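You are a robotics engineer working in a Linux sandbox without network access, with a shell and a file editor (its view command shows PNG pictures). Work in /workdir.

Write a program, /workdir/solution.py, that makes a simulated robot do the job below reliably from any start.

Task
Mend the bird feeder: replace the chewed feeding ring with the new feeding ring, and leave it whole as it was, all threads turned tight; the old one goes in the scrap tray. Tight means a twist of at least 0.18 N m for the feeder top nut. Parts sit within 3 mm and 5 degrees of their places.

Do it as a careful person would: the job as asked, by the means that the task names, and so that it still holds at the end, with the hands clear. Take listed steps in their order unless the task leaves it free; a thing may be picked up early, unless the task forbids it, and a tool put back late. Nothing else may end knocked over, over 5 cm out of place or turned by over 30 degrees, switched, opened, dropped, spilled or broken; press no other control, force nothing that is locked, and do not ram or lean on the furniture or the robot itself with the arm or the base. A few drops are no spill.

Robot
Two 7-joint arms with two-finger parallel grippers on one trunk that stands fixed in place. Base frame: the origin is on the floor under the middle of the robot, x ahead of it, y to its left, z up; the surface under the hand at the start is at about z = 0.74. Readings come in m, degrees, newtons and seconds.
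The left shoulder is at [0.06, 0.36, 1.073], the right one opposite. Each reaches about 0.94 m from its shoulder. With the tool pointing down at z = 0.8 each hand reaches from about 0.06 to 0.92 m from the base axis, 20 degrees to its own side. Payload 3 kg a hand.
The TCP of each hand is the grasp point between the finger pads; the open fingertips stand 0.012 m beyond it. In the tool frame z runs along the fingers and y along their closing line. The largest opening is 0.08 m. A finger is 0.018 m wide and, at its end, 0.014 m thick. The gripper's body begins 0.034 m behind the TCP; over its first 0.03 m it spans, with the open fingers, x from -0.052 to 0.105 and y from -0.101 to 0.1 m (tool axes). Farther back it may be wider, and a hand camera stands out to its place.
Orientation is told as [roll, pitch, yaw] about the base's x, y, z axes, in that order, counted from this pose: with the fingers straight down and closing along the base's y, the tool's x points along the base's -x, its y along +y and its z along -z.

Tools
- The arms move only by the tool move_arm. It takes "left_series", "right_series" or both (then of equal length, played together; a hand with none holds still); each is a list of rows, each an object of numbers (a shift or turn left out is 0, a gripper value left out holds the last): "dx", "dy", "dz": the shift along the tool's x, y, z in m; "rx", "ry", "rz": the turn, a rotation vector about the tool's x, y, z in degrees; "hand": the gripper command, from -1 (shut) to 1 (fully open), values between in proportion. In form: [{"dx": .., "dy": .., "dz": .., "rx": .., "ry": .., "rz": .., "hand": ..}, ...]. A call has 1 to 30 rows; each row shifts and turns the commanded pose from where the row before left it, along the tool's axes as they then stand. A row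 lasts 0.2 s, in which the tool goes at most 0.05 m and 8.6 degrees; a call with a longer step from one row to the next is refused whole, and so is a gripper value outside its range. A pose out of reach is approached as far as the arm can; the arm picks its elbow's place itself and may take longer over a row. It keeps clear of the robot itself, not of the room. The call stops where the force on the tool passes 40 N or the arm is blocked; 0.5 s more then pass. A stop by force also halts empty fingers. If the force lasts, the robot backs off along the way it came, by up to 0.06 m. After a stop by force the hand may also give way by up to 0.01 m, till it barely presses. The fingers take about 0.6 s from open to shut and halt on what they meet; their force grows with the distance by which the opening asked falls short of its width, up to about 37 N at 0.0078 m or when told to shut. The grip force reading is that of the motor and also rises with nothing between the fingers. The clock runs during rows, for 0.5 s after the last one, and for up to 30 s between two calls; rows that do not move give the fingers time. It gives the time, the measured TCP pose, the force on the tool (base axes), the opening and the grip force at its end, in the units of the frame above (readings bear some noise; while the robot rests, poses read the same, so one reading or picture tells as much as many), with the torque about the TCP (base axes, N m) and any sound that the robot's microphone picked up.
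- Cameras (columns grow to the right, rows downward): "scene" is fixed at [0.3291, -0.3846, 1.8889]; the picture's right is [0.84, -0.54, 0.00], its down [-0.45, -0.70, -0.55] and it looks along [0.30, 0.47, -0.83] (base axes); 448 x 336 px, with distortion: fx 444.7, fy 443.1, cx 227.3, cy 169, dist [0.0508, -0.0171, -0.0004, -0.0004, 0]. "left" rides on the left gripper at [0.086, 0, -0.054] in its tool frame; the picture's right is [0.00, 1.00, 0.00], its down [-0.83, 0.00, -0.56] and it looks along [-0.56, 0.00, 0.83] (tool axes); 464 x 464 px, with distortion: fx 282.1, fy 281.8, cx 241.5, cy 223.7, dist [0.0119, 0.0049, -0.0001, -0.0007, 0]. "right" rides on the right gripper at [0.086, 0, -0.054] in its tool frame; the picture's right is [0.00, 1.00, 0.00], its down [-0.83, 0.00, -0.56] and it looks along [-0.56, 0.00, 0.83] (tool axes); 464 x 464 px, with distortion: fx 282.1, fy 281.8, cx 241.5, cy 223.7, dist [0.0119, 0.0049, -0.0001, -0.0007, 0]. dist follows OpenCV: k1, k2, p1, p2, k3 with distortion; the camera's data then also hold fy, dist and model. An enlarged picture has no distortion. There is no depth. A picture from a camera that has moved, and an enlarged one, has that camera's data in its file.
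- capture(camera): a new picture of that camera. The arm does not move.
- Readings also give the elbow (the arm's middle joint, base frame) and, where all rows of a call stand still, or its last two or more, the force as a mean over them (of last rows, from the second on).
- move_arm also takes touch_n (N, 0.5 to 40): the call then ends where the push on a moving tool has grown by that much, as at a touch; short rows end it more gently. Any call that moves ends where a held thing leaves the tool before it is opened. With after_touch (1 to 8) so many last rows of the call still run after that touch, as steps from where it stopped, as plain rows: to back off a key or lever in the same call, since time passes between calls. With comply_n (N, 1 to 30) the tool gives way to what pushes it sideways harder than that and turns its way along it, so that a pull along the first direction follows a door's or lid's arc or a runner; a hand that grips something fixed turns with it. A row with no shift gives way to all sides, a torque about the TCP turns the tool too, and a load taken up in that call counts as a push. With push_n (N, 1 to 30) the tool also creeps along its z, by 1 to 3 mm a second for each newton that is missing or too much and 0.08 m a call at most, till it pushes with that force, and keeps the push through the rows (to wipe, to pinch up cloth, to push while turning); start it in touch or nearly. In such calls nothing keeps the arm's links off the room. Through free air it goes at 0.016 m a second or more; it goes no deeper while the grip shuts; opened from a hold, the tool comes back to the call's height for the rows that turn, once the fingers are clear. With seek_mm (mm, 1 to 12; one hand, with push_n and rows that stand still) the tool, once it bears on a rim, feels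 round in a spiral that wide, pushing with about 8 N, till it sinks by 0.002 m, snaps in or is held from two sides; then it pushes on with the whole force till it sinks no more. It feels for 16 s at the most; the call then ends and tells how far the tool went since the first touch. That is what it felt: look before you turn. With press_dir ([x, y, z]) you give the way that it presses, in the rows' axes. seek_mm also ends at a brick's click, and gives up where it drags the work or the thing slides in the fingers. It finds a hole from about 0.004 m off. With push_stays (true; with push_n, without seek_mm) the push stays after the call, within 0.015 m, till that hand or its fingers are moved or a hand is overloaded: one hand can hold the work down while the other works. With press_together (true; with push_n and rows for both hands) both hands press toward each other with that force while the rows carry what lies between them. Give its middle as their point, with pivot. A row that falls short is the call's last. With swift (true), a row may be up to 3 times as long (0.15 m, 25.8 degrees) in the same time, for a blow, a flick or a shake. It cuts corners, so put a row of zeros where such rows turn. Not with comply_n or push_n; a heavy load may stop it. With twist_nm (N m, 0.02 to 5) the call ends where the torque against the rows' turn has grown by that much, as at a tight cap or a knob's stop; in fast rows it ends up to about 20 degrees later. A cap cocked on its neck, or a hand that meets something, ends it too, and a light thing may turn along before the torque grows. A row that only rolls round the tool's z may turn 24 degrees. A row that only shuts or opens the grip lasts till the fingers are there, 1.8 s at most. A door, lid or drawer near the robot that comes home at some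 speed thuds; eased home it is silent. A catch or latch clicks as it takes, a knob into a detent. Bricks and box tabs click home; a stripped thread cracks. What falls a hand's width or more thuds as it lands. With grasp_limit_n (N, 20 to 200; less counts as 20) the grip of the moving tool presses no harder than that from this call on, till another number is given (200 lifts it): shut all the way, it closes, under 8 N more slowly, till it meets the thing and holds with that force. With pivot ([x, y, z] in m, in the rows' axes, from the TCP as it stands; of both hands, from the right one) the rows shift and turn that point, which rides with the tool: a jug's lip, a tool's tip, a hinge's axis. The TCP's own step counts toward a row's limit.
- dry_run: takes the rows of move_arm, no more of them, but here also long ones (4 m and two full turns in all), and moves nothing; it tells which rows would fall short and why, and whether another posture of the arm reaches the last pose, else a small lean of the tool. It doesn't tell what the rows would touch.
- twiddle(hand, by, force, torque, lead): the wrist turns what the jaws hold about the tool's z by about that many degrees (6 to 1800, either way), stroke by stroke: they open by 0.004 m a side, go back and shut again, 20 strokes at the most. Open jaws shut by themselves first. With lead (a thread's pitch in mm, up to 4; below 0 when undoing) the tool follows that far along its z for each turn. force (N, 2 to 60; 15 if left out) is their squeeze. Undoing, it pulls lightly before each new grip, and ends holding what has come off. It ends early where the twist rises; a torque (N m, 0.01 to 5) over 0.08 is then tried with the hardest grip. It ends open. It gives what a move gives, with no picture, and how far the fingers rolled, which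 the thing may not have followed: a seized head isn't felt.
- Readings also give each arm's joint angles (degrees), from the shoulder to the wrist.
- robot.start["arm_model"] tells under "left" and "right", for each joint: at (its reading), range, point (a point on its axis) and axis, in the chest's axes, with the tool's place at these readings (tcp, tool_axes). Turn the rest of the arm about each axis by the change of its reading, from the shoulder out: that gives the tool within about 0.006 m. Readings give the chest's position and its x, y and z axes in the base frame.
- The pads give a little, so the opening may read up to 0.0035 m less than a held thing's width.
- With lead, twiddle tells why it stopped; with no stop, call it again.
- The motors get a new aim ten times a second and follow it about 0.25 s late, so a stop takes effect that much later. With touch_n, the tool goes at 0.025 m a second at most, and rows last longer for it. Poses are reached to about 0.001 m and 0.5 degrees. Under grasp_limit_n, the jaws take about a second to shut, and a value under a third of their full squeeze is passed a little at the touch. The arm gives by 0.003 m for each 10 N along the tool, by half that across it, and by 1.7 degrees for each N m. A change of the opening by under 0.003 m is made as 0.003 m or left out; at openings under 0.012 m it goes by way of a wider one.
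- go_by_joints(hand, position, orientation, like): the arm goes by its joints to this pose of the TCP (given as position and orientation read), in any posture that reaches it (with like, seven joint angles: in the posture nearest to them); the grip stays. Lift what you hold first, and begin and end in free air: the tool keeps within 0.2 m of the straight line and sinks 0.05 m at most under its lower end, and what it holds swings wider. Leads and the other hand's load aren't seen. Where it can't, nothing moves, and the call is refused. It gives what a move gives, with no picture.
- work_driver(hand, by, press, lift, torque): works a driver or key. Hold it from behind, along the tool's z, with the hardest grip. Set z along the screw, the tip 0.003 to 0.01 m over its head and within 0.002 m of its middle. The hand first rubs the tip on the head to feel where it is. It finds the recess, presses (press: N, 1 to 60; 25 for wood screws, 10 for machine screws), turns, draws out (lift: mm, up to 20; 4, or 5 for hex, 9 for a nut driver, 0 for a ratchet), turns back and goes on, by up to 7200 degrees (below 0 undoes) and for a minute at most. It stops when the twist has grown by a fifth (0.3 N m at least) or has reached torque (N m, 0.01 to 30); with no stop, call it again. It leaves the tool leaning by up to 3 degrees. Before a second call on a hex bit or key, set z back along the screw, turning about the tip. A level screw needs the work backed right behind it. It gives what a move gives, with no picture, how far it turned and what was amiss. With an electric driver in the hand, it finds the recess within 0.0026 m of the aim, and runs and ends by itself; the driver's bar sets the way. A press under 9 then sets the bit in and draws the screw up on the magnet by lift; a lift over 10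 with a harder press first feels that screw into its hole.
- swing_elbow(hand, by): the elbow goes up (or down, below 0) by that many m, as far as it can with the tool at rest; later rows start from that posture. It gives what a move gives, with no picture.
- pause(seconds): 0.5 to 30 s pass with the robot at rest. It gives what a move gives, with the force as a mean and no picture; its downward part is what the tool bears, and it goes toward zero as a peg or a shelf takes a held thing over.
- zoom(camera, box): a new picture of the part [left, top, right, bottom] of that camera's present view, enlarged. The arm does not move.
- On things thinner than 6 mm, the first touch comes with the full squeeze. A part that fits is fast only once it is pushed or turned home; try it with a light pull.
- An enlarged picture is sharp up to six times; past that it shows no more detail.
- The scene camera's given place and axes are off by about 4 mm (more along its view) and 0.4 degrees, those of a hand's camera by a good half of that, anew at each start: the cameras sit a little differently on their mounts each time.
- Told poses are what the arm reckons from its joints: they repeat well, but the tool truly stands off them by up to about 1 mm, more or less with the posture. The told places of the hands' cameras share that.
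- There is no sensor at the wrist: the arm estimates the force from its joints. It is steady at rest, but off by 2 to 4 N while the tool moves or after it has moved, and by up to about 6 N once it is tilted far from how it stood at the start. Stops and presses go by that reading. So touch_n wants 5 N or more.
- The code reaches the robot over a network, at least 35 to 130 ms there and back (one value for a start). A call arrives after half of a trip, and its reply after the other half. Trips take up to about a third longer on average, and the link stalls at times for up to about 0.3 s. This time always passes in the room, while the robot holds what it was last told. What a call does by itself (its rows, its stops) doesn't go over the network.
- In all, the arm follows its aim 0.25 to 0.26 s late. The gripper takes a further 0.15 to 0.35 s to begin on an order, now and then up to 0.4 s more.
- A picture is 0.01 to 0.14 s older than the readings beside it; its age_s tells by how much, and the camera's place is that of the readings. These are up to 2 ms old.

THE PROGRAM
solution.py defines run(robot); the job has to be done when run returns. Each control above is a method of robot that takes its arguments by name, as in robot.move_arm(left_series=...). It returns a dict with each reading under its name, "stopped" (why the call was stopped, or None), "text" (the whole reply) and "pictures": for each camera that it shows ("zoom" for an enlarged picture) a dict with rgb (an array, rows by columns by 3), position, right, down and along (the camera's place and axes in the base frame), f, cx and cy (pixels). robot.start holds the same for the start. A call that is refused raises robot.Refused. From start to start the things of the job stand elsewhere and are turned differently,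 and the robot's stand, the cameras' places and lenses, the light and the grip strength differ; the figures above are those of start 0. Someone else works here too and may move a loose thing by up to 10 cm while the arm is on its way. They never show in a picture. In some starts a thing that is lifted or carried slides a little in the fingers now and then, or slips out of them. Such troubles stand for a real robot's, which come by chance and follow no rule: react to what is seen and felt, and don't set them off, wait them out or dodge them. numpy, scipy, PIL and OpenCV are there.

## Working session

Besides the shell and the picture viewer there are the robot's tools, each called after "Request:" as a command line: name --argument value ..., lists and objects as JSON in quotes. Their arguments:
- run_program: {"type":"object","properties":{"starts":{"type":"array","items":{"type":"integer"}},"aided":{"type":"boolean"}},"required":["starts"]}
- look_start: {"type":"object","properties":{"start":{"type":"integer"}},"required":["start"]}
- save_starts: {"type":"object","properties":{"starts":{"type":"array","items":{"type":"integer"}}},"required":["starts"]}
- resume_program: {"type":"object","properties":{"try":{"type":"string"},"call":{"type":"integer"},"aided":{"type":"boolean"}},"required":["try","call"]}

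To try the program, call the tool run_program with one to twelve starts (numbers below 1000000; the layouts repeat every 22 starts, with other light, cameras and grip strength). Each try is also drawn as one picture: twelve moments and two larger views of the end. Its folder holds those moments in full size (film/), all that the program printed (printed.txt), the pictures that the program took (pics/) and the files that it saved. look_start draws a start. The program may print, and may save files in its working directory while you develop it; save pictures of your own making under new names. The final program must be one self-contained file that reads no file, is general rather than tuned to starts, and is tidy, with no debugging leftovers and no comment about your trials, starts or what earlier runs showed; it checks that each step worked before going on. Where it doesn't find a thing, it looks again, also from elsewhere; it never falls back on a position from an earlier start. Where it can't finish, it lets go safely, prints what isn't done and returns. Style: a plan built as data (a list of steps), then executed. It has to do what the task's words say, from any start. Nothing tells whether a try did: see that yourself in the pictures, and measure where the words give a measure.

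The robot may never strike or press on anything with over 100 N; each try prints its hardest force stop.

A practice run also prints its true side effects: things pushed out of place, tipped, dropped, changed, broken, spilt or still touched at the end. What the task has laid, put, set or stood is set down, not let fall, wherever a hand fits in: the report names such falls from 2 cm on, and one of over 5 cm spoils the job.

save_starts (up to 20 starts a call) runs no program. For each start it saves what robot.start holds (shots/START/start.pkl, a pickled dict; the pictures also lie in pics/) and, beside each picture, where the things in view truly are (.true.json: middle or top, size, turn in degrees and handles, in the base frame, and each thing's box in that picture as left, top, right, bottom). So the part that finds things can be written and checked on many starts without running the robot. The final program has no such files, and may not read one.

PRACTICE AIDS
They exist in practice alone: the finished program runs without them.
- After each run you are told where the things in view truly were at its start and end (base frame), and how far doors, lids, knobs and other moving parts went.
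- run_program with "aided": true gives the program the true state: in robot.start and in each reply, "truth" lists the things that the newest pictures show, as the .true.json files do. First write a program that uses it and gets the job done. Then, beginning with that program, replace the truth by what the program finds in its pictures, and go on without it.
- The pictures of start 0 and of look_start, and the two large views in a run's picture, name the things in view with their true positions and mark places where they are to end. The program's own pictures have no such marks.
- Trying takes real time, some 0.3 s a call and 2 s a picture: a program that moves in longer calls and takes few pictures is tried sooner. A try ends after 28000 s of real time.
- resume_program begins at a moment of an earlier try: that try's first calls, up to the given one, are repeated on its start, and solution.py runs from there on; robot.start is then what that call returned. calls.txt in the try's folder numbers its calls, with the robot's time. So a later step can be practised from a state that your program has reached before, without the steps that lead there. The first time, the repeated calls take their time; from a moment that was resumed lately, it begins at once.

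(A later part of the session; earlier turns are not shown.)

```bash
cd /workdir/dev; cat src/30_vision.py src/35_table.py
```

```text
# ---------------------------------------------------------------- pictures

def camera_pose(picture):
    axes = np.column_stack([picture[k] for k in ('right', 'down', 'along')])
    return Pose(np.array(picture['position'], float), Rotation.from_matrix(axes).as_matrix())


def project(lens, local):
    """Pixels of points given in a camera's axes."""
    x, y = np.moveaxis(local[..., :2] / np.maximum(local[..., 2:], 1e-3), -1, 0)
    if lens.get('dist') is not None:
        k1, k2, p1, p2, _ = lens['dist']
        r2 = np.minimum(x * x + y * y, 2.0)
        gain = 1 + k1 * r2 + k2 * r2 * r2
        x, y = (x * gain + 2 * p1 * x * y + p2 * (r2 + 2 * x * x),
                y * gain + 2 * p2 * x * y + p1 * (r2 + 2 * y * y))
    return np.stack([lens['cx'] + lens['f'] * x, lens['cy'] + lens.get('fy', lens['f']) * y], -1)


def sample(image, pixels):
    """The picture's values at pixels of any array shape."""
    flat = pixels.reshape(-1, 2).astype(np.float32)
    padded = np.resize(flat, (len(flat) // 2000 + 1, 2000, 2))
    values = cv2.remap(image, padded, None, cv2.INTER_LINEAR, borderMode=cv2.BORDER_REPLICATE)
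    return values.reshape(-1, *image.shape[2:])[:len(flat)].reshape(*pixels.shape[:-1], *image.shape[2:])


def in_gripper(points, opening):
    """Which points, in the tool's axes, lie in the fingers or the palm."""
    x, y, z = np.moveaxis(points, -1, 0)
    y, back = np.abs(y) - opening / 2, np.maximum(0, -z - 0.006)
    finger = (np.abs(x) < 0.0115 + 0.2 * back) & (z < 0.0135) & (y > 0.0003) & (y < 0.017 + 1.3 * back)
    return finger | ((z < -0.034) & (np.abs(x) < 0.025))


class View:
    """A picture with its camera's pose and, for a hand's camera, the gripper that may be in the way."""

    def __init__(self, picture, mount_error=None, tool=None, opening=0.0):
        self.lens, self.tool, self.opening = picture, tool, opening
        self.told = camera_pose(picture)
        self.camera = self.told.carry(mount_error or upright(0, 0, 0))
        self.rgb = np.ascontiguousarray(picture['rgb'], np.float32)
        self.tone = np.log(cv2.GaussianBlur(self.rgb, (0, 0), 0.8) + 25)
        self.hsv = cv2.cvtColor(cv2.GaussianBlur(self.rgb, (0, 0), 1.0) / 255, cv2.COLOR_RGB2HSV)
        self.fields = {}

    def pixels(self, points):
        return project(self.lens, self.camera.into(points))

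    def scale(self, point):
        """Pixels to the metre at a point."""
        return self.lens['f'] / max(0.03, self.camera.into(point)[2])

    def framed(self, pixels):
        return np.all((pixels > 3) & (pixels < np.array(self.rgb.shape[1::-1]) - 4), axis=-1)

    def unhidden(self, points, things):
        """Which points neither the things nor the gripper hide."""
        rays = points[:, None] + unit(self.camera.p - points)[:, None] * np.arange(0.001, 0.15, 0.0012)[:, None]
        ahead = self.camera.into(rays)[..., 2] > 0
        hit = np.zeros(ahead.shape, bool)
        for shape, pose in things:
            hit |= shape.blocks(pose.into(rays))
        free = ~(hit & ahead).any(1)
        return free & self.past_gripper(points) if self.tool else free

    def past_gripper(self, points):
        reach = np.minimum(np.linalg.norm(points - self.camera.p, axis=1)[:, None], np.arange(0.06, 0.14, 0.003))
        rays = self.camera.p + unit(points - self.camera.p)[:, None] * reach[..., None]
        return ~in_gripper(self.tool.into(rays), self.opening).any(1)

    def is_colour(self, colour):
        (h0, h1), (s0, s1), (v0, v1) = COLOURS[colour]
        h, s, v = np.moveaxis(self.hsv, -1, 0)
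        return (((h - h0) % 360 <= h1 - h0) & (s >= s0) & (s <= s1) & (v >= v0) & (v <= v1)).astype(np.float32)

    def share(self, colour, points, unseen=0):
        """For each row of points, the share of those in the picture that have the colour."""
        pixels = self.pixels(points)
        seen = self.framed(pixels)
        count = seen.sum(-1)
        return np.where(count >= 6, (sample(self.is_colour(colour), pixels) * seen).sum(-1) / (count + 1e-9), unseen)

    def on_wood(self, shape, spots):
        """The share of bare table round a thing that would stand at each of the spots."""
        return self.share('wood', spots[:, None] + around(shape.radius + 0.035, 0.0, np.arange(24) * np.pi / 12))

    def edge_field(self, blur):
        """Edge direction (as a doubled angle) times a strength that levels off at 1."""
        blur = round(max(0.3, blur), 1)
        if blur not in self.fields:
            gy, gx = np.gradient(cv2.GaussianBlur(self.tone, (0, 0), blur), axis=(0, 1))
            xx, yy, xy = (gx * gx).sum(2), (gy * gy).sum(2), (gx * gy).sum(2)
            floor = 4 * np.median(xx + yy) + (0.012 / max(1.0, blur)) ** 2
            self.fields[blur] = np.dstack([xx - yy, 2 * xy]) / (xx + yy + floor)[..., None]
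        return self.fields[blur]

    def outline(self, model, others):
        """The visible edge points of placed shapes, and their normals in the picture."""
        points, tangents = [], []
        for shape, pose in model:
            p, t = shape.edges(pose.into(self.camera.p))
            points.append(pose.out(p))
            tangents.append(t @ pose.R.T)
        points, tangents = np.vstack(points), np.vstack(tangents)
        keep = self.unhidden(points, model + others)
        along = unit(self.pixels(points + 1e-4 * tangents) - self.pixels(points))
        return points[keep], along[keep, ::-1] * [1, -1]

    def nearest_edges(self, pixels, normals, reach):
        """For each pixel: how far along its normal the likeliest edge lies, and how clear it is."""
        steps = np.arange(-int(2 * reach) - 3, int(2 * reach) + 4) / 2
        line = pixels[:, None] + normals[:, None] * steps[:, None]
        aside = normals[:, None, ::-1] * [1.5, -1.5]
        profile = sum(sample(self.tone, line + k * aside) for k in (-1, 0, 1)) / 3
        slope = np.linalg.norm(profile[:, 2:] - profile[:, :-2], axis=2)
        left, mid, right = slope[:, :-2], slope[:, 1:-1], slope[:, 2:]
        steps = steps[2:-2]
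        clarity = mid ** 2 / (mid ** 2 + 0.04 ** 2) * ((mid >= left) & (mid > right))
        best = np.arange(len(pixels)), np.argmax(clarity * mid ** 0.3 * np.exp(-(steps / reach) ** 2), axis=1)
        bend = np.minimum(left[best] - 2 * mid[best] + right[best], -1e-9)
        return steps[best[1]] + np.clip((left[best] - right[best]) / bend, -1, 1) / 4, clarity[best]


def placed(group, pose):
    """A group is a list of (shape, height over the group's foot); this gives each shape its pose."""
    return [(shape, pose.shifted(pose.axis * lift)) for shape, lift in group]


def scores(view, group, pose, others, offsets, step):
    """How well edges and colours bear out the group at each offset from a pose: (edges, colours)."""
    model = placed(group, pose)
    points, normals = view.outline(model, others)
    useful = view.framed(view.pixels(points + offsets[::len(offsets) // 30 + 1, None])).any(0)
    keep = np.flatnonzero(useful)[::useful.sum() // 140 + 1]
    pixels = view.pixels(points[keep] + offsets[:, None])
    nx, ny = normals[keep].T
    field = sample(view.edge_field(0.4 * step * view.scale(pose.p + UP * group[-1][1])), pixels)
    seen = view.framed(pixels)
    agree = (field[..., 0] * (nx * nx - ny * ny) + field[..., 1] * 2 * nx * ny) * seen
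    edges = agree.sum(1) / np.maximum(seen.sum(1), max(36, 0.5 * len(keep)))
    colours = np.ones(len(offsets))
    for shape, place in model:
        if shape.colour:
            skin = place.out(shape.skin(shape.radius / 3))
            skin = skin[view.unhidden(skin, model + others)]
            colours = np.minimum(colours, view.share(shape.colour, skin[::len(skin) // 40 + 1] + offsets[:, None], 1))
    return edges, colours


def fit(views, group, pose, others, slack, reach=0.002, calibrate=False):
    """Slide a group onto the edges in the views.

    slack: how far it may plausibly be off (level, in height, in lean, in yaw; m and degrees).
    With calibrate, the error of the camera's mount is fitted as well. Gives (pose, mount error).
    """
    level, height, lean, yaw = slack
    spread = np.r_[level, level, height, np.radians([lean, lean, yaw]),
                   np.array([0.003] * 3 + [0.005] * 3) * (1 if calibrate else 1e-6)]
    change = np.zeros(12)
    for shrink in (1, 0.6, 0.35, 0.2, 0.2):
        rows, gaps, clarities, widths = [], [], [], []
        for view in views:
            points, normals = view.outline(placed(group, pose), others)
            keep = view.framed(view.pixels(points))
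            points, normals = points[keep], normals[keep]
            if not len(points):
                continue
            pixels, local = view.pixels(points), view.camera.into(points)
            width = max(1.5, reach * shrink * view.scale(points.mean(0)))
            gap, clarity = view.nearest_edges(pixels, normals, width)
            pull = np.column_stack([((project(view.lens, local + 1e-5 * e) - pixels) * normals).sum(1) * 1e5
                                    for e in np.eye(3)])
            world = pull @ view.camera.R.T
            rows.append(np.hstack([world, np.cross(points - pose.p, world), -pull, -np.cross(local, pull)]))
            gaps.append(gap), clarities.append(clarity), widths.append(np.full(len(gap), width))
        if not rows:
            break
        rows, gaps, clarities, widths = np.vstack(rows) * spread, *map(np.concatenate, (gaps, clarities, widths))
        step = np.zeros(12)
        for soft in (1.0, 0.6, 0.4, 0.3):
            weight = clarities / (1 + ((gaps - rows @ step) / (soft * widths)) ** 2) ** 2 / (0.8 * widths) ** 2
            step = np.linalg.solve(rows.T @ (rows * weight[:, None]) + np.eye(12), rows.T @ (weight * gaps) - change)
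        change += step
        step *= spread
        pose = Pose(pose.p + step[:3], spin(step[3:6]) @ pose.R)
        for view in views:
            view.camera = view.camera.carry(Pose(step[6:9], spin(step[9:])))
    return pose, views[0].told.inverse().carry(views[0].camera)


def peaks(offsets, values, apart, count):
    """Indices of the best values that lie some way apart."""
    values, best = values.copy(), []
    while len(best) < count and np.isfinite(values).any():
        best.append(np.argmax(values))
        values[np.linalg.norm(offsets - offsets[best[-1]], axis=1) < apart] = -np.inf
    return best


def agreement(view, group, pose, others):
    """How well edges and colours bear out the group at a pose, each from 0 to 1."""
    return [values[0] for values in scores(view, group, pose, others, np.zeros((1, 3)), 0.0005)]


def locate(view, group, guesses, others, radius, slack, on_table=False):
    """The pose of the group within a radius of one of the guesses, or None."""
    size = max(shape.radius for shape, _ in group)
    step = min(max(radius / 14, 0.0005), size / 6, 0.006)
    offsets, rough = disc(radius, step), []
    for guess in guesses:
        edges, colours = scores(view, group, guess, others, offsets, step)
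        merit = edges + 0.5 * np.minimum(colours, 0.6)
        if on_table:
            merit -= view.on_wood(group[0][0], guess.p + offsets) < 0.3
        rough += [(merit[i], guess.shifted(offsets[i])) for i in peaks(offsets, merit, size / 2, 2)]
    rough.sort(key=lambda r: -r[0])
    best, best_merit = None, 0
    for merit, pose in rough[:3]:
        if merit < max(0.2, rough[0][0] - 0.15):
            break
        fine = max(step / 3, 0.0004)
        offsets = disc(5 * fine, fine)
        pose = pose.shifted(offsets[np.argmax(scores(view, group, pose, others, offsets, fine)[0])])
        pose = fit([view], group, pose, others, slack, min(0.002, size / 4))[0]
        edges, colours = agreement(view, group, pose, others)
        NOTE('locate', view, group, pose, others, edges, colours)
        merit = edges + 0.5 * min(colours, 0.6)
        if edges > group[0][0].least_edges and colours > 0.25 and merit > best_merit:
            best, best_merit = pose, merit
    return best


def likely_spots(view, shape, level):
    """Where on the table the shape's colour shows with bare wood round it."""
    spots = lattice(np.arange(0.3, 1.0, 0.012), np.arange(-0.6, 0.7, 0.012), [level])
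    inside = disc(0.8 * shape.radius, shape.radius / 3) + UP * shape.height / 2
    merit = view.share(shape.colour, spots[:, None] + inside) * np.minimum(view.on_wood(shape, spots), 0.6)
    return [spots[i] for i in peaks(spots, merit, 0.07, 4) if merit[i] > 0.08]


def sift(mask, how, size):
    return cv2.morphologyEx(mask.astype(np.uint8), how, cv2.getStructuringElement(cv2.MORPH_ELLIPSE, (size, size)))


def patches(mask, least):
    """The connected patches of a mask that have at least so many cells."""
    count, labels, stats, _ = cv2.connectedComponentsWithStats(mask, connectivity=4)
    return [(labels == k).astype(np.uint8) for k in range(1, count) if stats[k, cv2.CC_STAT_AREA] >= least]


def hull(mask):
    return cv2.fillConvexPoly(np.zeros_like(mask), cv2.convexHull(cv2.findNonZero(mask)), 1)


class Table:
    """A map of the bare table top, and of whatever unknown things stand on it."""
    CELL, CORNER, CELLS = 0.005, np.array([0.2, -0.75]), (200, 310)
    TALL = 0.28

    def __init__(self, level, views, things):
        self.level = level
        spots = lattice(*(np.arange(n) * self.CELL + c for n, c in zip(self.CELLS, self.CORNER)), [level])
        # Floor and wall can pass for pale wood, so only full colour counts for the table's extent.
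        top = hull(max(patches(self.wood(spots, views, things, 0.6), 1), key=np.sum))
        bare = self.wood(spots, views, things, 0.35) & top
        unknown = np.zeros_like(top)
        for patch in patches(sift(top > bare, cv2.MORPH_OPEN, 11), 1):
            unknown |= hull(patch)
        self.to_edge = cv2.distanceTransform(np.uint8(bare > unknown), cv2.DIST_L2, 5) * self.CELL
        self.to_unknown = np.minimum(cv2.distanceTransform(1 - unknown, cv2.DIST_L2, 5), 200) * self.CELL
        self.spots = spots.reshape(*self.CELLS, 3)[::4, ::4].reshape(-1, 3)

    def wood(self, spots, views, things, fullness):
        """The cells that lie under a known thing or show as wood, in a large patch, in one of the views."""
        found = np.zeros(len(spots), bool)
        for view in views:
            mask, saturation = view.is_colour('wood') > 0, view.hsv[..., 1]
            mask &= saturation > fullness * np.percentile(np.append(saturation[mask], 0), 75)
            mask = sum(patches(sift(mask, cv2.MORPH_OPEN, 5), 0.04 * mask.size), np.zeros(mask.shape, np.float32))
            for shape, pose in things:
                outline = np.clip(view.pixels(pose.out(shape.skin(0.01))), -2000, 2000).astype(np.int32)
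                cv2.fillConvexPoly(mask, cv2.convexHull(outline), 0)
            pixels = view.pixels(spots)
            found |= view.framed(pixels) & (view.camera.into(spots)[:, 2] > 0.05) & (sample(mask, pixels) > 0.5)
        for shape, pose in things:
            found |= np.linalg.norm((spots - pose.p)[:, :2], axis=1) < shape.radius + 0.015
        return sift(sift(found.reshape(self.CELLS), cv2.MORPH_CLOSE, 7), cv2.MORPH_OPEN, 21)

    def cell(self, points):
        return tuple(np.clip(np.round((points[:, :2] - self.CORNER) / self.CELL), 0, np.array(self.CELLS) - 1)
                     .astype(int).T)

    def room(self, points):
        """How far points are from the nearest end of the bare top."""
        return self.to_edge[self.cell(points)]

    def distance(self, points):
        """How far points are from the unknown things, which are taken to be tall."""
        return np.hypot(self.to_unknown[self.cell(points)], np.maximum(0, points[:, 2] - self.level - self.TALL))
```

```bash
cd /workdir/dev; cat src/40_arms.py src/50_bench.py
```

```text
# ---------------------------------------------------------------- arms and hands

def tool_axes(yaw, tilt=0.0):
    """Fingers down, then tilted with the camera going up, then turned about the vertical (degrees)."""
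    return spin(UP * np.radians(yaw)) @ spin([0, np.radians(tilt), 0]) @ FINGERS_DOWN


def yaw_of(R, near):
    return near + (np.degrees(np.arctan2(-R[0, 1], R[1, 1])) - near + 180) % 360 - 180


class Stance(namedtuple('Stance', 'pose yaw')):
    """A pose of the tool, and its yaw counted through whole turns of the wrist."""

    def shifted(self, by):
        return Stance(self.pose.shifted(by), self.yaw)

    def toward(self, goal, share):
        """Part of the way to another stance. The wrist turns before it tilts, and rises before it turns back."""
        a, b = (spin(-UP * np.radians(s.yaw)) @ s.pose.R for s in (self, goal))
        eased = share ** 2 if b[2, 2] > a[2, 2] else 1 - (1 - share) ** 2
        yaw = self.yaw + share * (goal.yaw - self.yaw)
        R = spin(UP * np.radians(yaw)) @ a @ spin(eased * Rotation.from_matrix(a.T @ b).as_rotvec())
        return Stance(Pose(self.pose.p + share * (goal.pose.p - self.pose.p), R), yaw)


def plain(x, y, z, yaw=0.0, tilt=0.0):
    return Stance(Pose(np.array([x, y, z], float), tool_axes(yaw, tilt)), yaw)


class Grip(namedtuple('Grip', 'tilt height back width')):
    """A way to hold a part: the tool's tilt, its point over the part's foot and behind its axis, the width held."""

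    @property
    def held(self):
        return Pose(np.array([self.back, 0, self.height]), tool_axes(0, self.tilt)).inverse()

    def stance(self, part, yaw, held=None):
        """The tool's stance when it holds the part at that pose."""
        held = held or self.held
        R = tool_axes(yaw, self.tilt)
        now = R @ held.axis
        R = spin(unit(np.cross(now, part.axis)) * np.arccos(np.clip(now @ part.axis, -1, 1))) @ R
        return Stance(Pose(part.p - R @ held.p, R), yaw)

    def standoff(self, stance):
        """From where the open hand looks at the part and comes in."""
        return stance.shifted(UP * 0.06 - stance.pose.axis * [0.035, 0.035, 0])


def box(xs, ys, zs):
    points = lattice(*(np.linspace(lo, hi, int((hi - lo) / 0.02) + 2) for lo, hi in (xs, ys, zs)))
    return points[np.any((points == points.min(0)) | (points == points.max(0)), axis=1)]


PALM = np.vstack([box((-0.021, 0.021), (-0.102, 0.102), (-0.107, -0.036)),
                  box((-0.052, -0.028), (-0.02, 0.02), (-0.085, -0.049)),
                  box((0.072, 0.109), (-0.013, 0.013), (-0.087, -0.053)),
                  *(around(0.048, z, np.arange(12) * np.pi / 6) for z in np.arange(-0.11, -0.25, -0.03))])
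BALL = unit(box((-0.01, 0.015), (-0.01, 0.015), (-0.01, 0.015)) - 0.0025)


def hand_points(opening):
    finger = np.vstack([box((-0.009, 0.009), (0, 0.014), (-0.008, 0.012)),
                        box((-0.011, 0.011), (0.008, 0.027), (-0.036, -0.025))]) + [0, opening / 2, 0]
    return np.vstack([PALM, finger, finger * [1, -1, 1]])


class Arm:
    """The arm's joint model, to tell what it can reach."""

    def __init__(self, start, name):
        model = start['arm_model'][name]
        chest = Pose(np.array(start['chest position']), np.array(start['chest axes']).T)
        self.zero = np.radians(model['at'])
        self.low, self.high = np.radians(model['range']).T
        self.points, self.axes = chest.out(model['point']), unit(np.array(model['axis']) @ chest.R.T)
        self.tool = chest.carry(Pose(np.array(model['tcp']), Rotation.from_matrix(model['tool_axes']).as_matrix().T))
        self.home = Stance(self.tool, yaw_of(self.tool.R, 0))

    def forward(self, angles):
        frame, points, axes = upright(0, 0, 0), [], []
        for point, axis, R in zip(self.points, self.axes, spin(self.axes * (angles - self.zero)[:, None])):
            points.append(frame.out(point)), axes.append(frame.R @ axis)
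            frame = frame.carry(Pose(point - R @ point, R))
        return frame.carry(self.tool), np.array(points), np.array(axes)

    def may_reach(self, point):
        """A quick test that a point on the table lies comfortably within the arm's range."""
        return 0.38 < np.linalg.norm((point - self.points[0])[:2]) < 0.73

    def reach(self, stance):
        """(Least room to a joint limit in degrees, points on the wrist and forearm), or None if out of reach."""
        angles, middle, half = self.zero, (self.low + self.high) / 2, (self.high - self.low) / 2
        for k in range(1, 33):
            goal = self.home.toward(stance, min(1, k / 16)).pose
            tool, points, axes = self.forward(angles)
            error = np.r_[goal.p - tool.p, 0.3 * Rotation.from_matrix(goal.R @ tool.R.T).as_rotvec()]
            jacobian = np.vstack([np.cross(axes, tool.p - points).T, 0.3 * axes.T])
            inverse = jacobian.T @ np.linalg.inv(jacobian @ jacobian.T + 3e-4 * np.eye(6))
            ease = (np.eye(7) - inverse @ jacobian) @ (-0.3 * ((angles - middle) / half) ** 5) * (k < 26)
            angles = np.clip(angles + np.clip(inverse @ error + ease, -0.5, 0.5), self.low, self.high)
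        if np.linalg.norm(error) > 0.001:
            return None
        room = np.degrees(np.minimum(angles - self.low, self.high - angles).min())
        forearm = points[4] + np.array([0, 0.25, 0.5])[:, None] * (points[3] - points[4])
        centres = np.vstack([forearm, points[4] + 0.06 * axes[5], points[4] - 0.06 * axes[5]])
        return room, (centres[:, None] + 0.065 * BALL).reshape(-1, 3)


class Dropped(Trouble):
    """The part has left the fingers."""


class Hand:
    """One hand: its moves, its camera and what it holds."""

    def __init__(self, robot, name):
        self.robot, self.name, self.side = robot, name, 1 if name == 'left' else -1
        self.arm = Arm(robot.start, name)
        self.part = self.grip = self.held = self.mount_error = None
        self.aim = self.arm.home
        self.read(robot.start)
        self.aim = self.stance
        self.lens = robot.start['pictures'][name]
        self.mount = self.pose.inverse().carry(camera_pose(self.lens))

    def read(self, reply):
        R = Rotation.from_euler('xyz', reply[self.name + '_orientation'], degrees=True).as_matrix() @ FINGERS_DOWN
        self.pose = Pose(np.array(reply[self.name + '_position']), R)
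        self.stance = Stance(self.pose, yaw_of(R, self.aim.yaw))
        self.opening = reply[self.name + '_gripper_width']
        self.force = np.array(reply[self.name + '_contact_force'])
        self.torque = np.array(reply[self.name + '_wrist_torque'])
        self.roll = reply[self.name + '_joint angles'][6]

    def points(self):
        """Points on the hand and on what it holds, in the tool's axes."""
        load = [self.held.out(SHAPES[self.part].skin(0.015))] if self.part else []
        return np.vstack([hand_points(self.opening), *load])

    def play(self, rows, end, **options):
        """Run rows that lead to a stance. True if a touch or a twist, as asked for, ended them early."""
        start, roll = self.stance.yaw, self.roll
        reply = self.robot.move_arm(**{self.name + '_series': rows}, **options)
        stopped, self.aim = reply['stopped'] or '', end
        self.read(reply)
        if stopped:
            self.stance = Stance(self.pose, yaw_of(self.pose.R, start + self.roll - roll))
        NOTE('move', self, reply, options)
        askew = np.degrees(Rotation.from_matrix(end.pose.R.T @ self.pose.R).magnitude())
        short = np.linalg.norm(end.pose.p - self.pose.p)
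        if stopped or short > 0.002 or askew > 1.5:
            self.aim = self.stance
        if self.part and ('left the tool' in stopped or self.opening < 0.6 * self.grip.width):
            raise Dropped(f'the {self.part} slipped out of the fingers')
        if stopped and not options:
            raise Trouble(f'the {self.name} arm was stopped: {stopped}')
        if not stopped and 'push_n' not in options and (short > 0.015 or askew > 10):
            raise Trouble(f'the {self.name} arm does not reach')
        return bool(stopped)

    def go(self, *stances, step=0.04, turn=8.0, **options):
        """Move through stances in steps of that size (m, degrees). True if stopped by a touch or a twist."""
        way = [self.aim]
        for goal in stances:
            start, count = way[-1], 1
            while True:
                leg = [start.toward(goal, k / count) for k in range(count + 1)]
                moves = [self.row(a, b) for a, b in zip(leg, leg[1:])]
                excess = max(max(np.linalg.norm(m[:3]) / step, np.linalg.norm(m[3:]) / turn) for m in moves)
                excess = max(excess, abs(goal.yaw - start.yaw) / count / turn)
                if excess <= 1.001:
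                    break
                count = max(count + 1, int(count * excess))
            way += leg[1:]
        way.append(way[-1])
        for first in range(0, len(way) - 1, 30):
            part = way[first:first + 31]
            rows = [dict(zip(('dx', 'dy', 'dz', 'rx', 'ry', 'rz'), self.row(a, b).tolist()))
                    for a, b in zip(part, part[1:])]
            if self.play(rows, part[-1], **options):
                return True
        return False

    @staticmethod
    def row(a, b):
        move = a.pose.inverse().carry(b.pose)
        return np.r_[move.p, Rotation.from_matrix(move.R).as_rotvec(degrees=True)]

    def corrected(self, goal):
        """The stance to aim for so that the tool, which lags its aim a little, comes to the goal."""
        return Stance(Pose(goal.pose.p + self.aim.pose.p - self.pose.p,
                           self.aim.pose.R @ self.pose.R.T @ goal.pose.R), goal.yaw)

    def settle(self, goal, within):
        """Come to a stance closely, from just above, since the joints stick in very small moves."""
        self.go(goal, step=0.02)
        for _ in range(4):
            miss = goal.pose.p - self.pose.p
            askew = np.degrees(Rotation.from_matrix(goal.pose.R.T @ self.pose.R).magnitude())
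            if np.linalg.norm(miss[:2]) <= within and abs(miss[2]) < 0.0015 and askew < 0.7:
                return
            aim = self.corrected(goal)
            self.go(aim.shifted(UP * 0.006), aim, step=0.003)
        if np.linalg.norm(goal.pose.p - self.pose.p) > 0.004:
            raise Trouble(f'the {self.name} arm does not reach')

    def roll_to(self, yaw, rise=0.0, turn=22.0, **options):
        """Turn about the fingers' own axis, rising along it meanwhile."""
        by = yaw - self.aim.yaw
        count = int(abs(by) / turn) + 1
        rows = [{'rz': -by / count, 'dz': -rise / count}] * count
        end = self.aim.pose.carry(Pose(-UP * rise, spin(-UP * np.radians(by))))
        return self.play(rows, Stance(end, yaw), **options)

    def feel_in(self, direction):
        """Press the part, which bears on a rim, that way and feel round for the opening."""
        self.play([{}] * 3, self.aim, push_n=7, seek_mm=3, press_dir=(direction @ self.pose.R).tolist())
        self.aim = self.stance

    def open(self, width=0.08):
        self.part = None
        self.play([{'hand': float(min(1, width / 0.04 - 1))}], self.aim)

    def shut(self, part, grip):
        self.play([{'hand': -1}], self.aim)
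        if abs(self.opening - grip.width) > 0.004:
            raise Trouble(f'the fingers did not get the {part}')
        self.part, self.grip, self.held = part, grip, grip.held

    def look(self, points=None):
        """A picture of the hand's camera, enlarged on the points if there are any."""
        if points is None:
            picture = self.robot.capture(camera=self.name)['pictures'][self.name]
        else:
            size = np.array(self.lens['rgb'].shape[1::-1])
            pixels = project(self.lens, self.pose.carry(self.mount).into(points))
            half = np.clip(np.ptp(pixels, axis=0).max() / 2 + 10, size.min() / 12, size.min() / 2)
            centre = np.clip((pixels.min(0) + pixels.max(0)) / 2, half, size - half)
            frame = [int(v) for v in (*(centre - half), *(centre + half))]
            picture = self.robot.zoom(camera=self.name, box=frame)['pictures']['zoom']
        return View(picture, self.mount_error, self.pose, self.opening)


# ---------------------------------------------------------------- the bench: what is where

# The rod stands too tall for a hand over the rings and the tube, so these are held from the side.
GRIPS = {
    'nut': Grip(0, 0.014, 0, 0.0255),
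    'roof': Grip(0, 0.0365, 0, 0.0245),
    'collar': Grip(0, 0.0195, 0, 0.0525),
    'tube': Grip(65, 0.063, 0.0035, 0.047),
    'old ring': Grip(65, 0.036, 0.0035, 0.0555),
    'new ring': Grip(65, 0.036, 0.0035, 0.0555),
}
RING_FROM_ABOVE = [Grip(0, 0.026, 0, 0.0555), Grip(-22, 0.027, 0, 0.0555)]
LOOKOUTS = [(0.42, 0.42), (0.62, 0.40), (0.60, 0.14), (0.42, 0.16)]
REST = (0.36, 0.46)
# From where a thing is seen to calibrate a camera: yaws to choose from, tilt, height over the thing's foot.
SIDES = [((-100, -130, -70), 0, 0.155), ((-10, -35, 15), 0, 0.115), ((75, 50, 95), 0, 0.115), ((110, 90, 70), 50, 0.145)]
STANDING, CLOSE_UP, IN_HAND = (0.01, 0.003, 1.5, 10), (0.003, 0.002, 1.0, 3), (0.003, 0.003, 2.5, 1)

Approach = namedtuple('Approach', 'merit hand grip stance')


class Bench:
    """Finds the things, keeps track of them, and plans where hands and parts have room."""

    def __init__(self, robot):
        self.robot = robot
        self.hands = [Hand(robot, 'left'), Hand(robot, 'right')]
        self.level, self.table = 0.74, None
        self.stack = ['dish', 'rod', 'old ring', 'tube', 'collar', 'roof', 'nut']
        self.at = {}

    # -- what is known

    def things(self, without=()):
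        poses = {**self.at, **{h.part: h.pose.carry(h.held) for h in self.hands if h.part}}
        return [(SHAPES[name], pose) for name, pose in poses.items() if name not in without]

    def seat(self, name):
        dish = self.at['dish']
        return Pose(dish.out(UP * SEAT[name]), dish.R)

    def members(self, name):
        return list(self.stack) if name == 'dish' else [name]

    def group(self, name):
        if name != 'dish':
            return [(SHAPES[name], 0.0)]
        shown = [n for n in self.stack if n in ('dish', 'rod') or n in self.stack[-2:]]
        return [(SHAPES[n], self.at['dish'].into(self.at[n].p)[2] if n in self.at else SEAT[n]) for n in shown]

    def note(self, name, pose):
        """Record where a thing was seen; the dish takes its stack along. Gives how far it is from the record."""
        if pose.lean < 0.8:
            pose = Pose(pose.p, spin(UP * np.arctan2(pose.R[1, 0], pose.R[0, 0])))
        old = self.at.get(name)
        if name == 'dish':
            for n in self.stack[1:]:
                self.at[n] = pose.carry(old.inverse().carry(self.at[n]) if old else upright(0, 0, SEAT[n]))
        self.at[name] = pose
        return np.linalg.norm(pose.p - old.p) if old else np.inf

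    # -- looking

    def lookout(self, hand, x, y):
        self.travel(hand, plain(x, y * hand.side, self.level + 0.32))
        return hand.look()

    def rest(self, hand):
        if np.linalg.norm(hand.pose.p[:2] - np.array(REST) * [1, hand.side]) > 0.03:
            yaw, tilt = (110 * hand.side, hand.grip.tilt) if hand.part and hand.grip.tilt > 45 else (0, 0)
            self.travel(hand, plain(REST[0], REST[1] * hand.side, self.level + 0.3, yaw, tilt))

    def scene(self):
        return View(self.robot.capture(camera='scene')['pictures']['scene'])

    def spot_in(self, view, name):
        """Look for a thing that stands anywhere on the table."""
        shape = SHAPES[name]
        spots = likely_spots(view, shape, self.level) if shape.colour else []
        if name in self.at:
            spots += list(self.at[name].p * [1, 1, 0] + UP * self.level + disc(0.15, 0.07))
        yaws = np.radians(np.arange(0, 180, 15)) if name == 'tray' else [0]
        guesses = [Pose(spot, spin(UP * yaw)) for spot in spots[:4 if name == 'tray' else None] for yaw in yaws]
        pose = locate(view, self.group(name), guesses, self.things(self.members(name)), 0.05, STANDING, True)
        rival = self.at.get({'dish': 'tray', 'tray': 'dish'}.get(name))
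        return None if pose and rival and np.linalg.norm(pose.p - rival.p) < 0.1 else pose

    def survey(self):
        """Find the feeder, the new ring and the tray, and map the table."""
        views = []
        for hand in self.hands:
            hand.go(hand.stance.shifted(UP * max(0, self.level + 0.3 - hand.pose.p[2])))
        for hand in self.hands[::-1]:
            self.clear_for(hand)
            views += [self.lookout(hand, *spot) for spot in LOOKOUTS]
        self.rest(self.hands[0])
        views.append(self.scene())
        for name in ('dish', 'new ring', 'tray'):
            found = [p for p in (self.spot_in(view, name) for view in views) if p]
            if not found:
                raise Trouble(f'the {name} is nowhere to be seen')
            spread = [sum(min(0.02, np.linalg.norm(p.p - q.p)) for q in found) for p in found]
            self.note(name, found[int(np.argmin(spread))])
            NOTE('found', self, name, len(found), round(min(spread), 3))
        self.table = Table(self.level, views[:-1], self.things())
        NOTE('map', self)
        self.hands.sort(key=lambda h: -h.side * (self.at['dish'].p[1] + self.at['new ring'].p[1]))

    def search(self, hand, name):
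        """Find a thing that is not where it was. It has to show clearly, or at one place in two views."""
        found = []
        for view in self.views_for(hand, self.at[name].p):
            pose = self.spot_in(view, name)
            if pose:
                clarity = agreement(view, self.group(name), pose, self.things(self.members(name)))[0]
                twice = any(np.linalg.norm(pose.p - other.p) < 0.02 for _, other in found)
                found.append((clarity + twice, pose))
                if clarity + twice > SHAPES[name].least_edges + 0.25:
                    break
        if not found:
            raise Trouble(f'the {name} is nowhere to be seen')
        self.note(name, max(found, key=lambda f: f[0])[1])
        NOTE('found', self, name, np.round([f[0] for f in found], 2))

    def views_for(self, hand, point):
        """Ever more views: from here, from over the point, from the lookouts, and from the scene camera."""
        yield hand.look()
        for stance in self.viewpoints(hand, point, 0.28)[::4][:2]:
            self.travel(hand, stance)
            yield hand.look()
        for other in sorted(self.hands, key=lambda h: -h.side * point[1]):
            if not other.part:
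                self.clear_for(other)
                for x, y in sorted(LOOKOUTS, key=lambda s: np.hypot(point[0] - s[0], point[1] - s[1] * other.side)):
                    yield self.lookout(other, x, y)
            self.rest(other)
        yield self.scene()

    def viewpoints(self, hand, point, height):
        """Stances at a height over the table from which the camera looks down on a point, the handiest first."""
        tilt = hand.grip.tilt if hand.part else 0
        yaws = sorted(self.yaws(hand, tilt)[::2], key=lambda yaw: abs(yaw - hand.aim.yaw))
        stances = [plain(*point[:2], self.level + height, yaw, tilt) for yaw in yaws]
        stances = [s.shifted(s.pose.R[:, 0] * [-0.03, -0.03, 0]) for s in stances]
        return [s for s in stances if self.can_stand(hand, s)]

    def close_up(self, hand, name, radius=0.008):
        """Measure a thing where it is thought to be. Gives how far off it was, or None if it is not there."""
        guess, group = self.at[name], self.group(name)
        view = hand.look(np.vstack([pose.out(shape.skin(0.01)) for shape, pose in placed(group, guess)]))
        pose = locate(view, group, [guess], self.things(self.members(name)), radius, CLOSE_UP)
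        NOTE('seen', self, name, pose)
        return self.note(name, pose) if pose else None

    def inspect(self, hand):
        """Measure how the part sits in the fingers. Gives its pose."""
        name, guess = hand.part, hand.pose.carry(hand.held)
        view = hand.look(np.vstack([guess.out(SHAPES[name].skin(0.01)) - UP * sag for sag in (0, 0.005)]))
        for sags, tilts in (((-0.002, 0, 0.002, 0.005), (0,)), (np.arange(-0.006, 0.02, 0.003), (-16, -8, 0, 8, 16))):
            guesses = [hand.pose.carry(Pose(np.zeros(3), spin([0, np.radians(tilt), 0]))).carry(hand.held)
                       .shifted(-UP * sag) for sag in sags for tilt in tilts]
            pose = locate(view, self.group(name), guesses, self.things([name]), 0.004, IN_HAND)
            NOTE('held', self, hand, pose)
            if pose:
                hand.held = hand.pose.inverse().carry(pose)
                return pose
        raise Trouble(f'the {name} does not show between the fingers')

    def calibrate(self, hand, name):
        """Learn how a hand's camera really sits, by seeing a thing from several sides."""
        whole, shape, group = 'dish' if name in self.stack else name, SHAPES[name], self.group(name)
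        offset = self.at[name].inverse().carry(self.at[whole])
        self.clear_for(hand)
        views, seen = [], []
        for yaws, tilt, height in SIDES:
            stances = [plain(*self.at[name].p + UP * height, yaw * hand.side, tilt) for yaw in yaws]
            stances = [s.shifted(s.pose.axis * [-0.08, -0.08, 0]) for s in stances]
            stance = next((s for s in stances if self.can_stand(hand, s)), None)
            if stance:
                self.travel(hand, stance)
                views.append(hand.look(self.at[name].out(around(shape.radius + 0.02, 0.015, CIRCLE))))
                guesses = [self.at[name].shifted(UP * lift) for lift in (-0.008, -0.004, 0, 0.004, 0.008)]
                seen.append(locate(views[-1], group, guesses, self.things([name]), 0.02, STANDING))
                if not seen[-1] or np.linalg.norm(seen[-1].p - seen[0].p) > 0.025:
                    self.search(hand, whole)
                    raise Trouble(f'the {name} is not where it was')
        if len(views) < 3:
            raise Trouble(f'the {hand.name} hand cannot get round the {name}')
        pose = Pose(np.mean([p.p for p in seen], axis=0), seen[-1].R)
        for reach in (0.01, 0.005, 0.002):
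            pose, error = fit(views, group, pose, self.things([name]), STANDING, reach, calibrate=True)
            self.note(whole, pose.carry(offset))
        clarities = [agreement(view, group, pose, self.things([name]))[0] for view in views]
        NOTE('calibrated', self, error, clarities, whole)
        if min(clarities) < 0.4:
            raise Trouble(f'the pictures of the {name} do not agree')
        hand.mount_error = error

    def measure_feeder(self):
        self.calibrate(self.hands[0], 'roof')
        dish = self.at['dish']
        self.level = self.table.level = dish.p[2] - SHAPES['dish'].section[0, 0] * np.sin(np.radians(dish.lean))

    # -- room to move

    def clearance(self, points, without=()):
        gaps = [shape.distance(pose.into(points)).min() for shape, pose in self.things(without)
                if np.linalg.norm(points[:, :2] - pose.p[:2], axis=1).min() < shape.radius + 0.08]
        return min([0.06, *gaps, self.table.distance(points).min() if self.table else 1])

    def clear_for(self, hand):
        for other in self.hands:
            if other is not hand:
                self.rest(other)

    def travel(self, hand, goal):
        """Go up as far as the things on the way call for, across, and down to the stance."""
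        poses, points = [hand.aim.toward(goal, k / 14).pose for k in range(15)], hand.points()
        way = np.vstack([pose.out(points) - UP * pose.p[2] for pose in poses])
        height = max(hand.aim.pose.p[2], goal.pose.p[2])
        while height < self.level + 0.3 and self.clearance(way + UP * height, [hand.part]) < 0.025:
            height += 0.01
        corners = [s.shifted(UP * (height - s.pose.p[2])) for s in (hand.aim, goal)]
        corners = [c for c, s in zip(corners, (hand.aim, goal)) if height - s.pose.p[2] > 0.001]
        hand.go(*corners, goal, step=0.035 if hand.part else 0.045)

    def yaws(self, hand, tilt):
        return np.arange(80, 150, 10) * hand.side if tilt > 45 else np.arange(-180, 100, 15)

    def in_reach(self, hand, stance, above):
        """Whether the arm gets to a stance with room for its wrist, and to a height above it."""
        reach = hand.arm.reach(stance)
        return bool(reach and reach[0] > 8 and reach[1][:, 2].min() > self.level + 0.015
                    and self.clearance(reach[1], [hand.part]) > 0.005 and hand.arm.reach(stance.shifted(UP * above)))

    def can_stand(self, hand, stance):
        """Whether the hand, with what it holds, can stand there in the free."""
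        return (self.clearance(stance.pose.out(hand.points()), [hand.part]) > 0.015
                and self.in_reach(hand, stance, max(0.02, self.level + 0.26 - stance.pose.p[2])))

    def approach(self, hands, grips, pose, without, held=None, room=0.006, also=None):
        """The best way for one of the hands to hold a part at a pose (and that also passes a test), or None."""
        options = []
        for hand, grip in itertools.product(hands, grips):
            points = hand_points(grip.width + 0.014 if held else 0.08)
            for yaw in self.yaws(hand, grip.tilt):
                stance = grip.stance(pose, yaw, held)
                cloud = stance.pose.out(points)
                gap = min(self.clearance(c, without) for c in (cloud, grip.standoff(stance).pose.out(points)))
                liked = 110 * hand.side if grip.tilt > 45 else 0
                if gap >= room and cloud[:, 2].min() > self.level + 0.001:
                    merit = min(gap, 0.03) - 0.0001 * abs(yaw - liked) - 0.01 * (grips.index(grip) + hands.index(hand))
                    options.append(Approach(merit, hand, grip, stance))
        for option in sorted(options, key=lambda o: -o.merit):
            above = max(0.1, self.level + 0.24 - option.stance.pose.p[2])
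            if self.in_reach(option.hand, option.stance, above) and (not also or also(option.stance.yaw)):
                return option
        return None

    def lanes(self, name):
        """The room that the hand will need for the two rings, as points."""
        lanes = [np.array([[0, 0, 9.0]])]
        for ring, pose, without in (('old ring', self.seat('old ring'), self.stack),
                                    ('new ring', self.at.get('new ring'), ['new ring'])):
            if pose and 'new ring' not in self.stack and (ring, name) != ('new ring', 'new ring'):
                way = (self.approach(self.hands[:1], [GRIPS[ring]], pose, [*without, name]) or
                       self.approach(self.hands[:1], RING_FROM_ABOVE, pose, [*self.stack[2:], ring, name]))
                if way:
                    lanes += [s.pose.out(hand_points(0.08)) for s in (way.stance, way.grip.standoff(way.stance))]
        return np.vstack(lanes)

    def parking(self, hand, name, grip, near, taker=None, avoid=()):
        """A free spot on the table, near a point, where the hand can put a part and it can be taken again."""
        shape, lanes = SHAPES[name], self.lanes(name)
        spots = self.table.spots * [1, 1, 0] + UP * self.level
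        room = self.table.room(spots) - shape.radius
        for thing, pose in self.things([name]):
            room = np.minimum(room, np.linalg.norm((spots - pose.p)[:, :2], axis=1) - thing.radius - shape.radius)
        for spot in avoid:
            room = np.minimum(room, np.linalg.norm(spots - spot, axis=1) - 0.05)
        cost = np.linalg.norm((spots - near)[:, :2], axis=1) - 2 * np.minimum(room, 0.06)
        for margin in (0.025, 0.012):
            for spot in spots[room > margin][np.argsort(cost[room > margin])][:600]:
                pose = upright(*spot)
                if shape.distance(pose.into(lanes)).min() < margin or not hand.arm.may_reach(spot):
                    continue
                if taker and not taker[0].arm.may_reach(spot):
                    continue
                if (self.approach([hand], [grip], pose, [name], room=margin) and
                        (not taker or self.approach([taker[0]], taker[1], pose, [name], room=margin))):
                    return pose
        raise Trouble(f'there is no free spot for the {name}')
```

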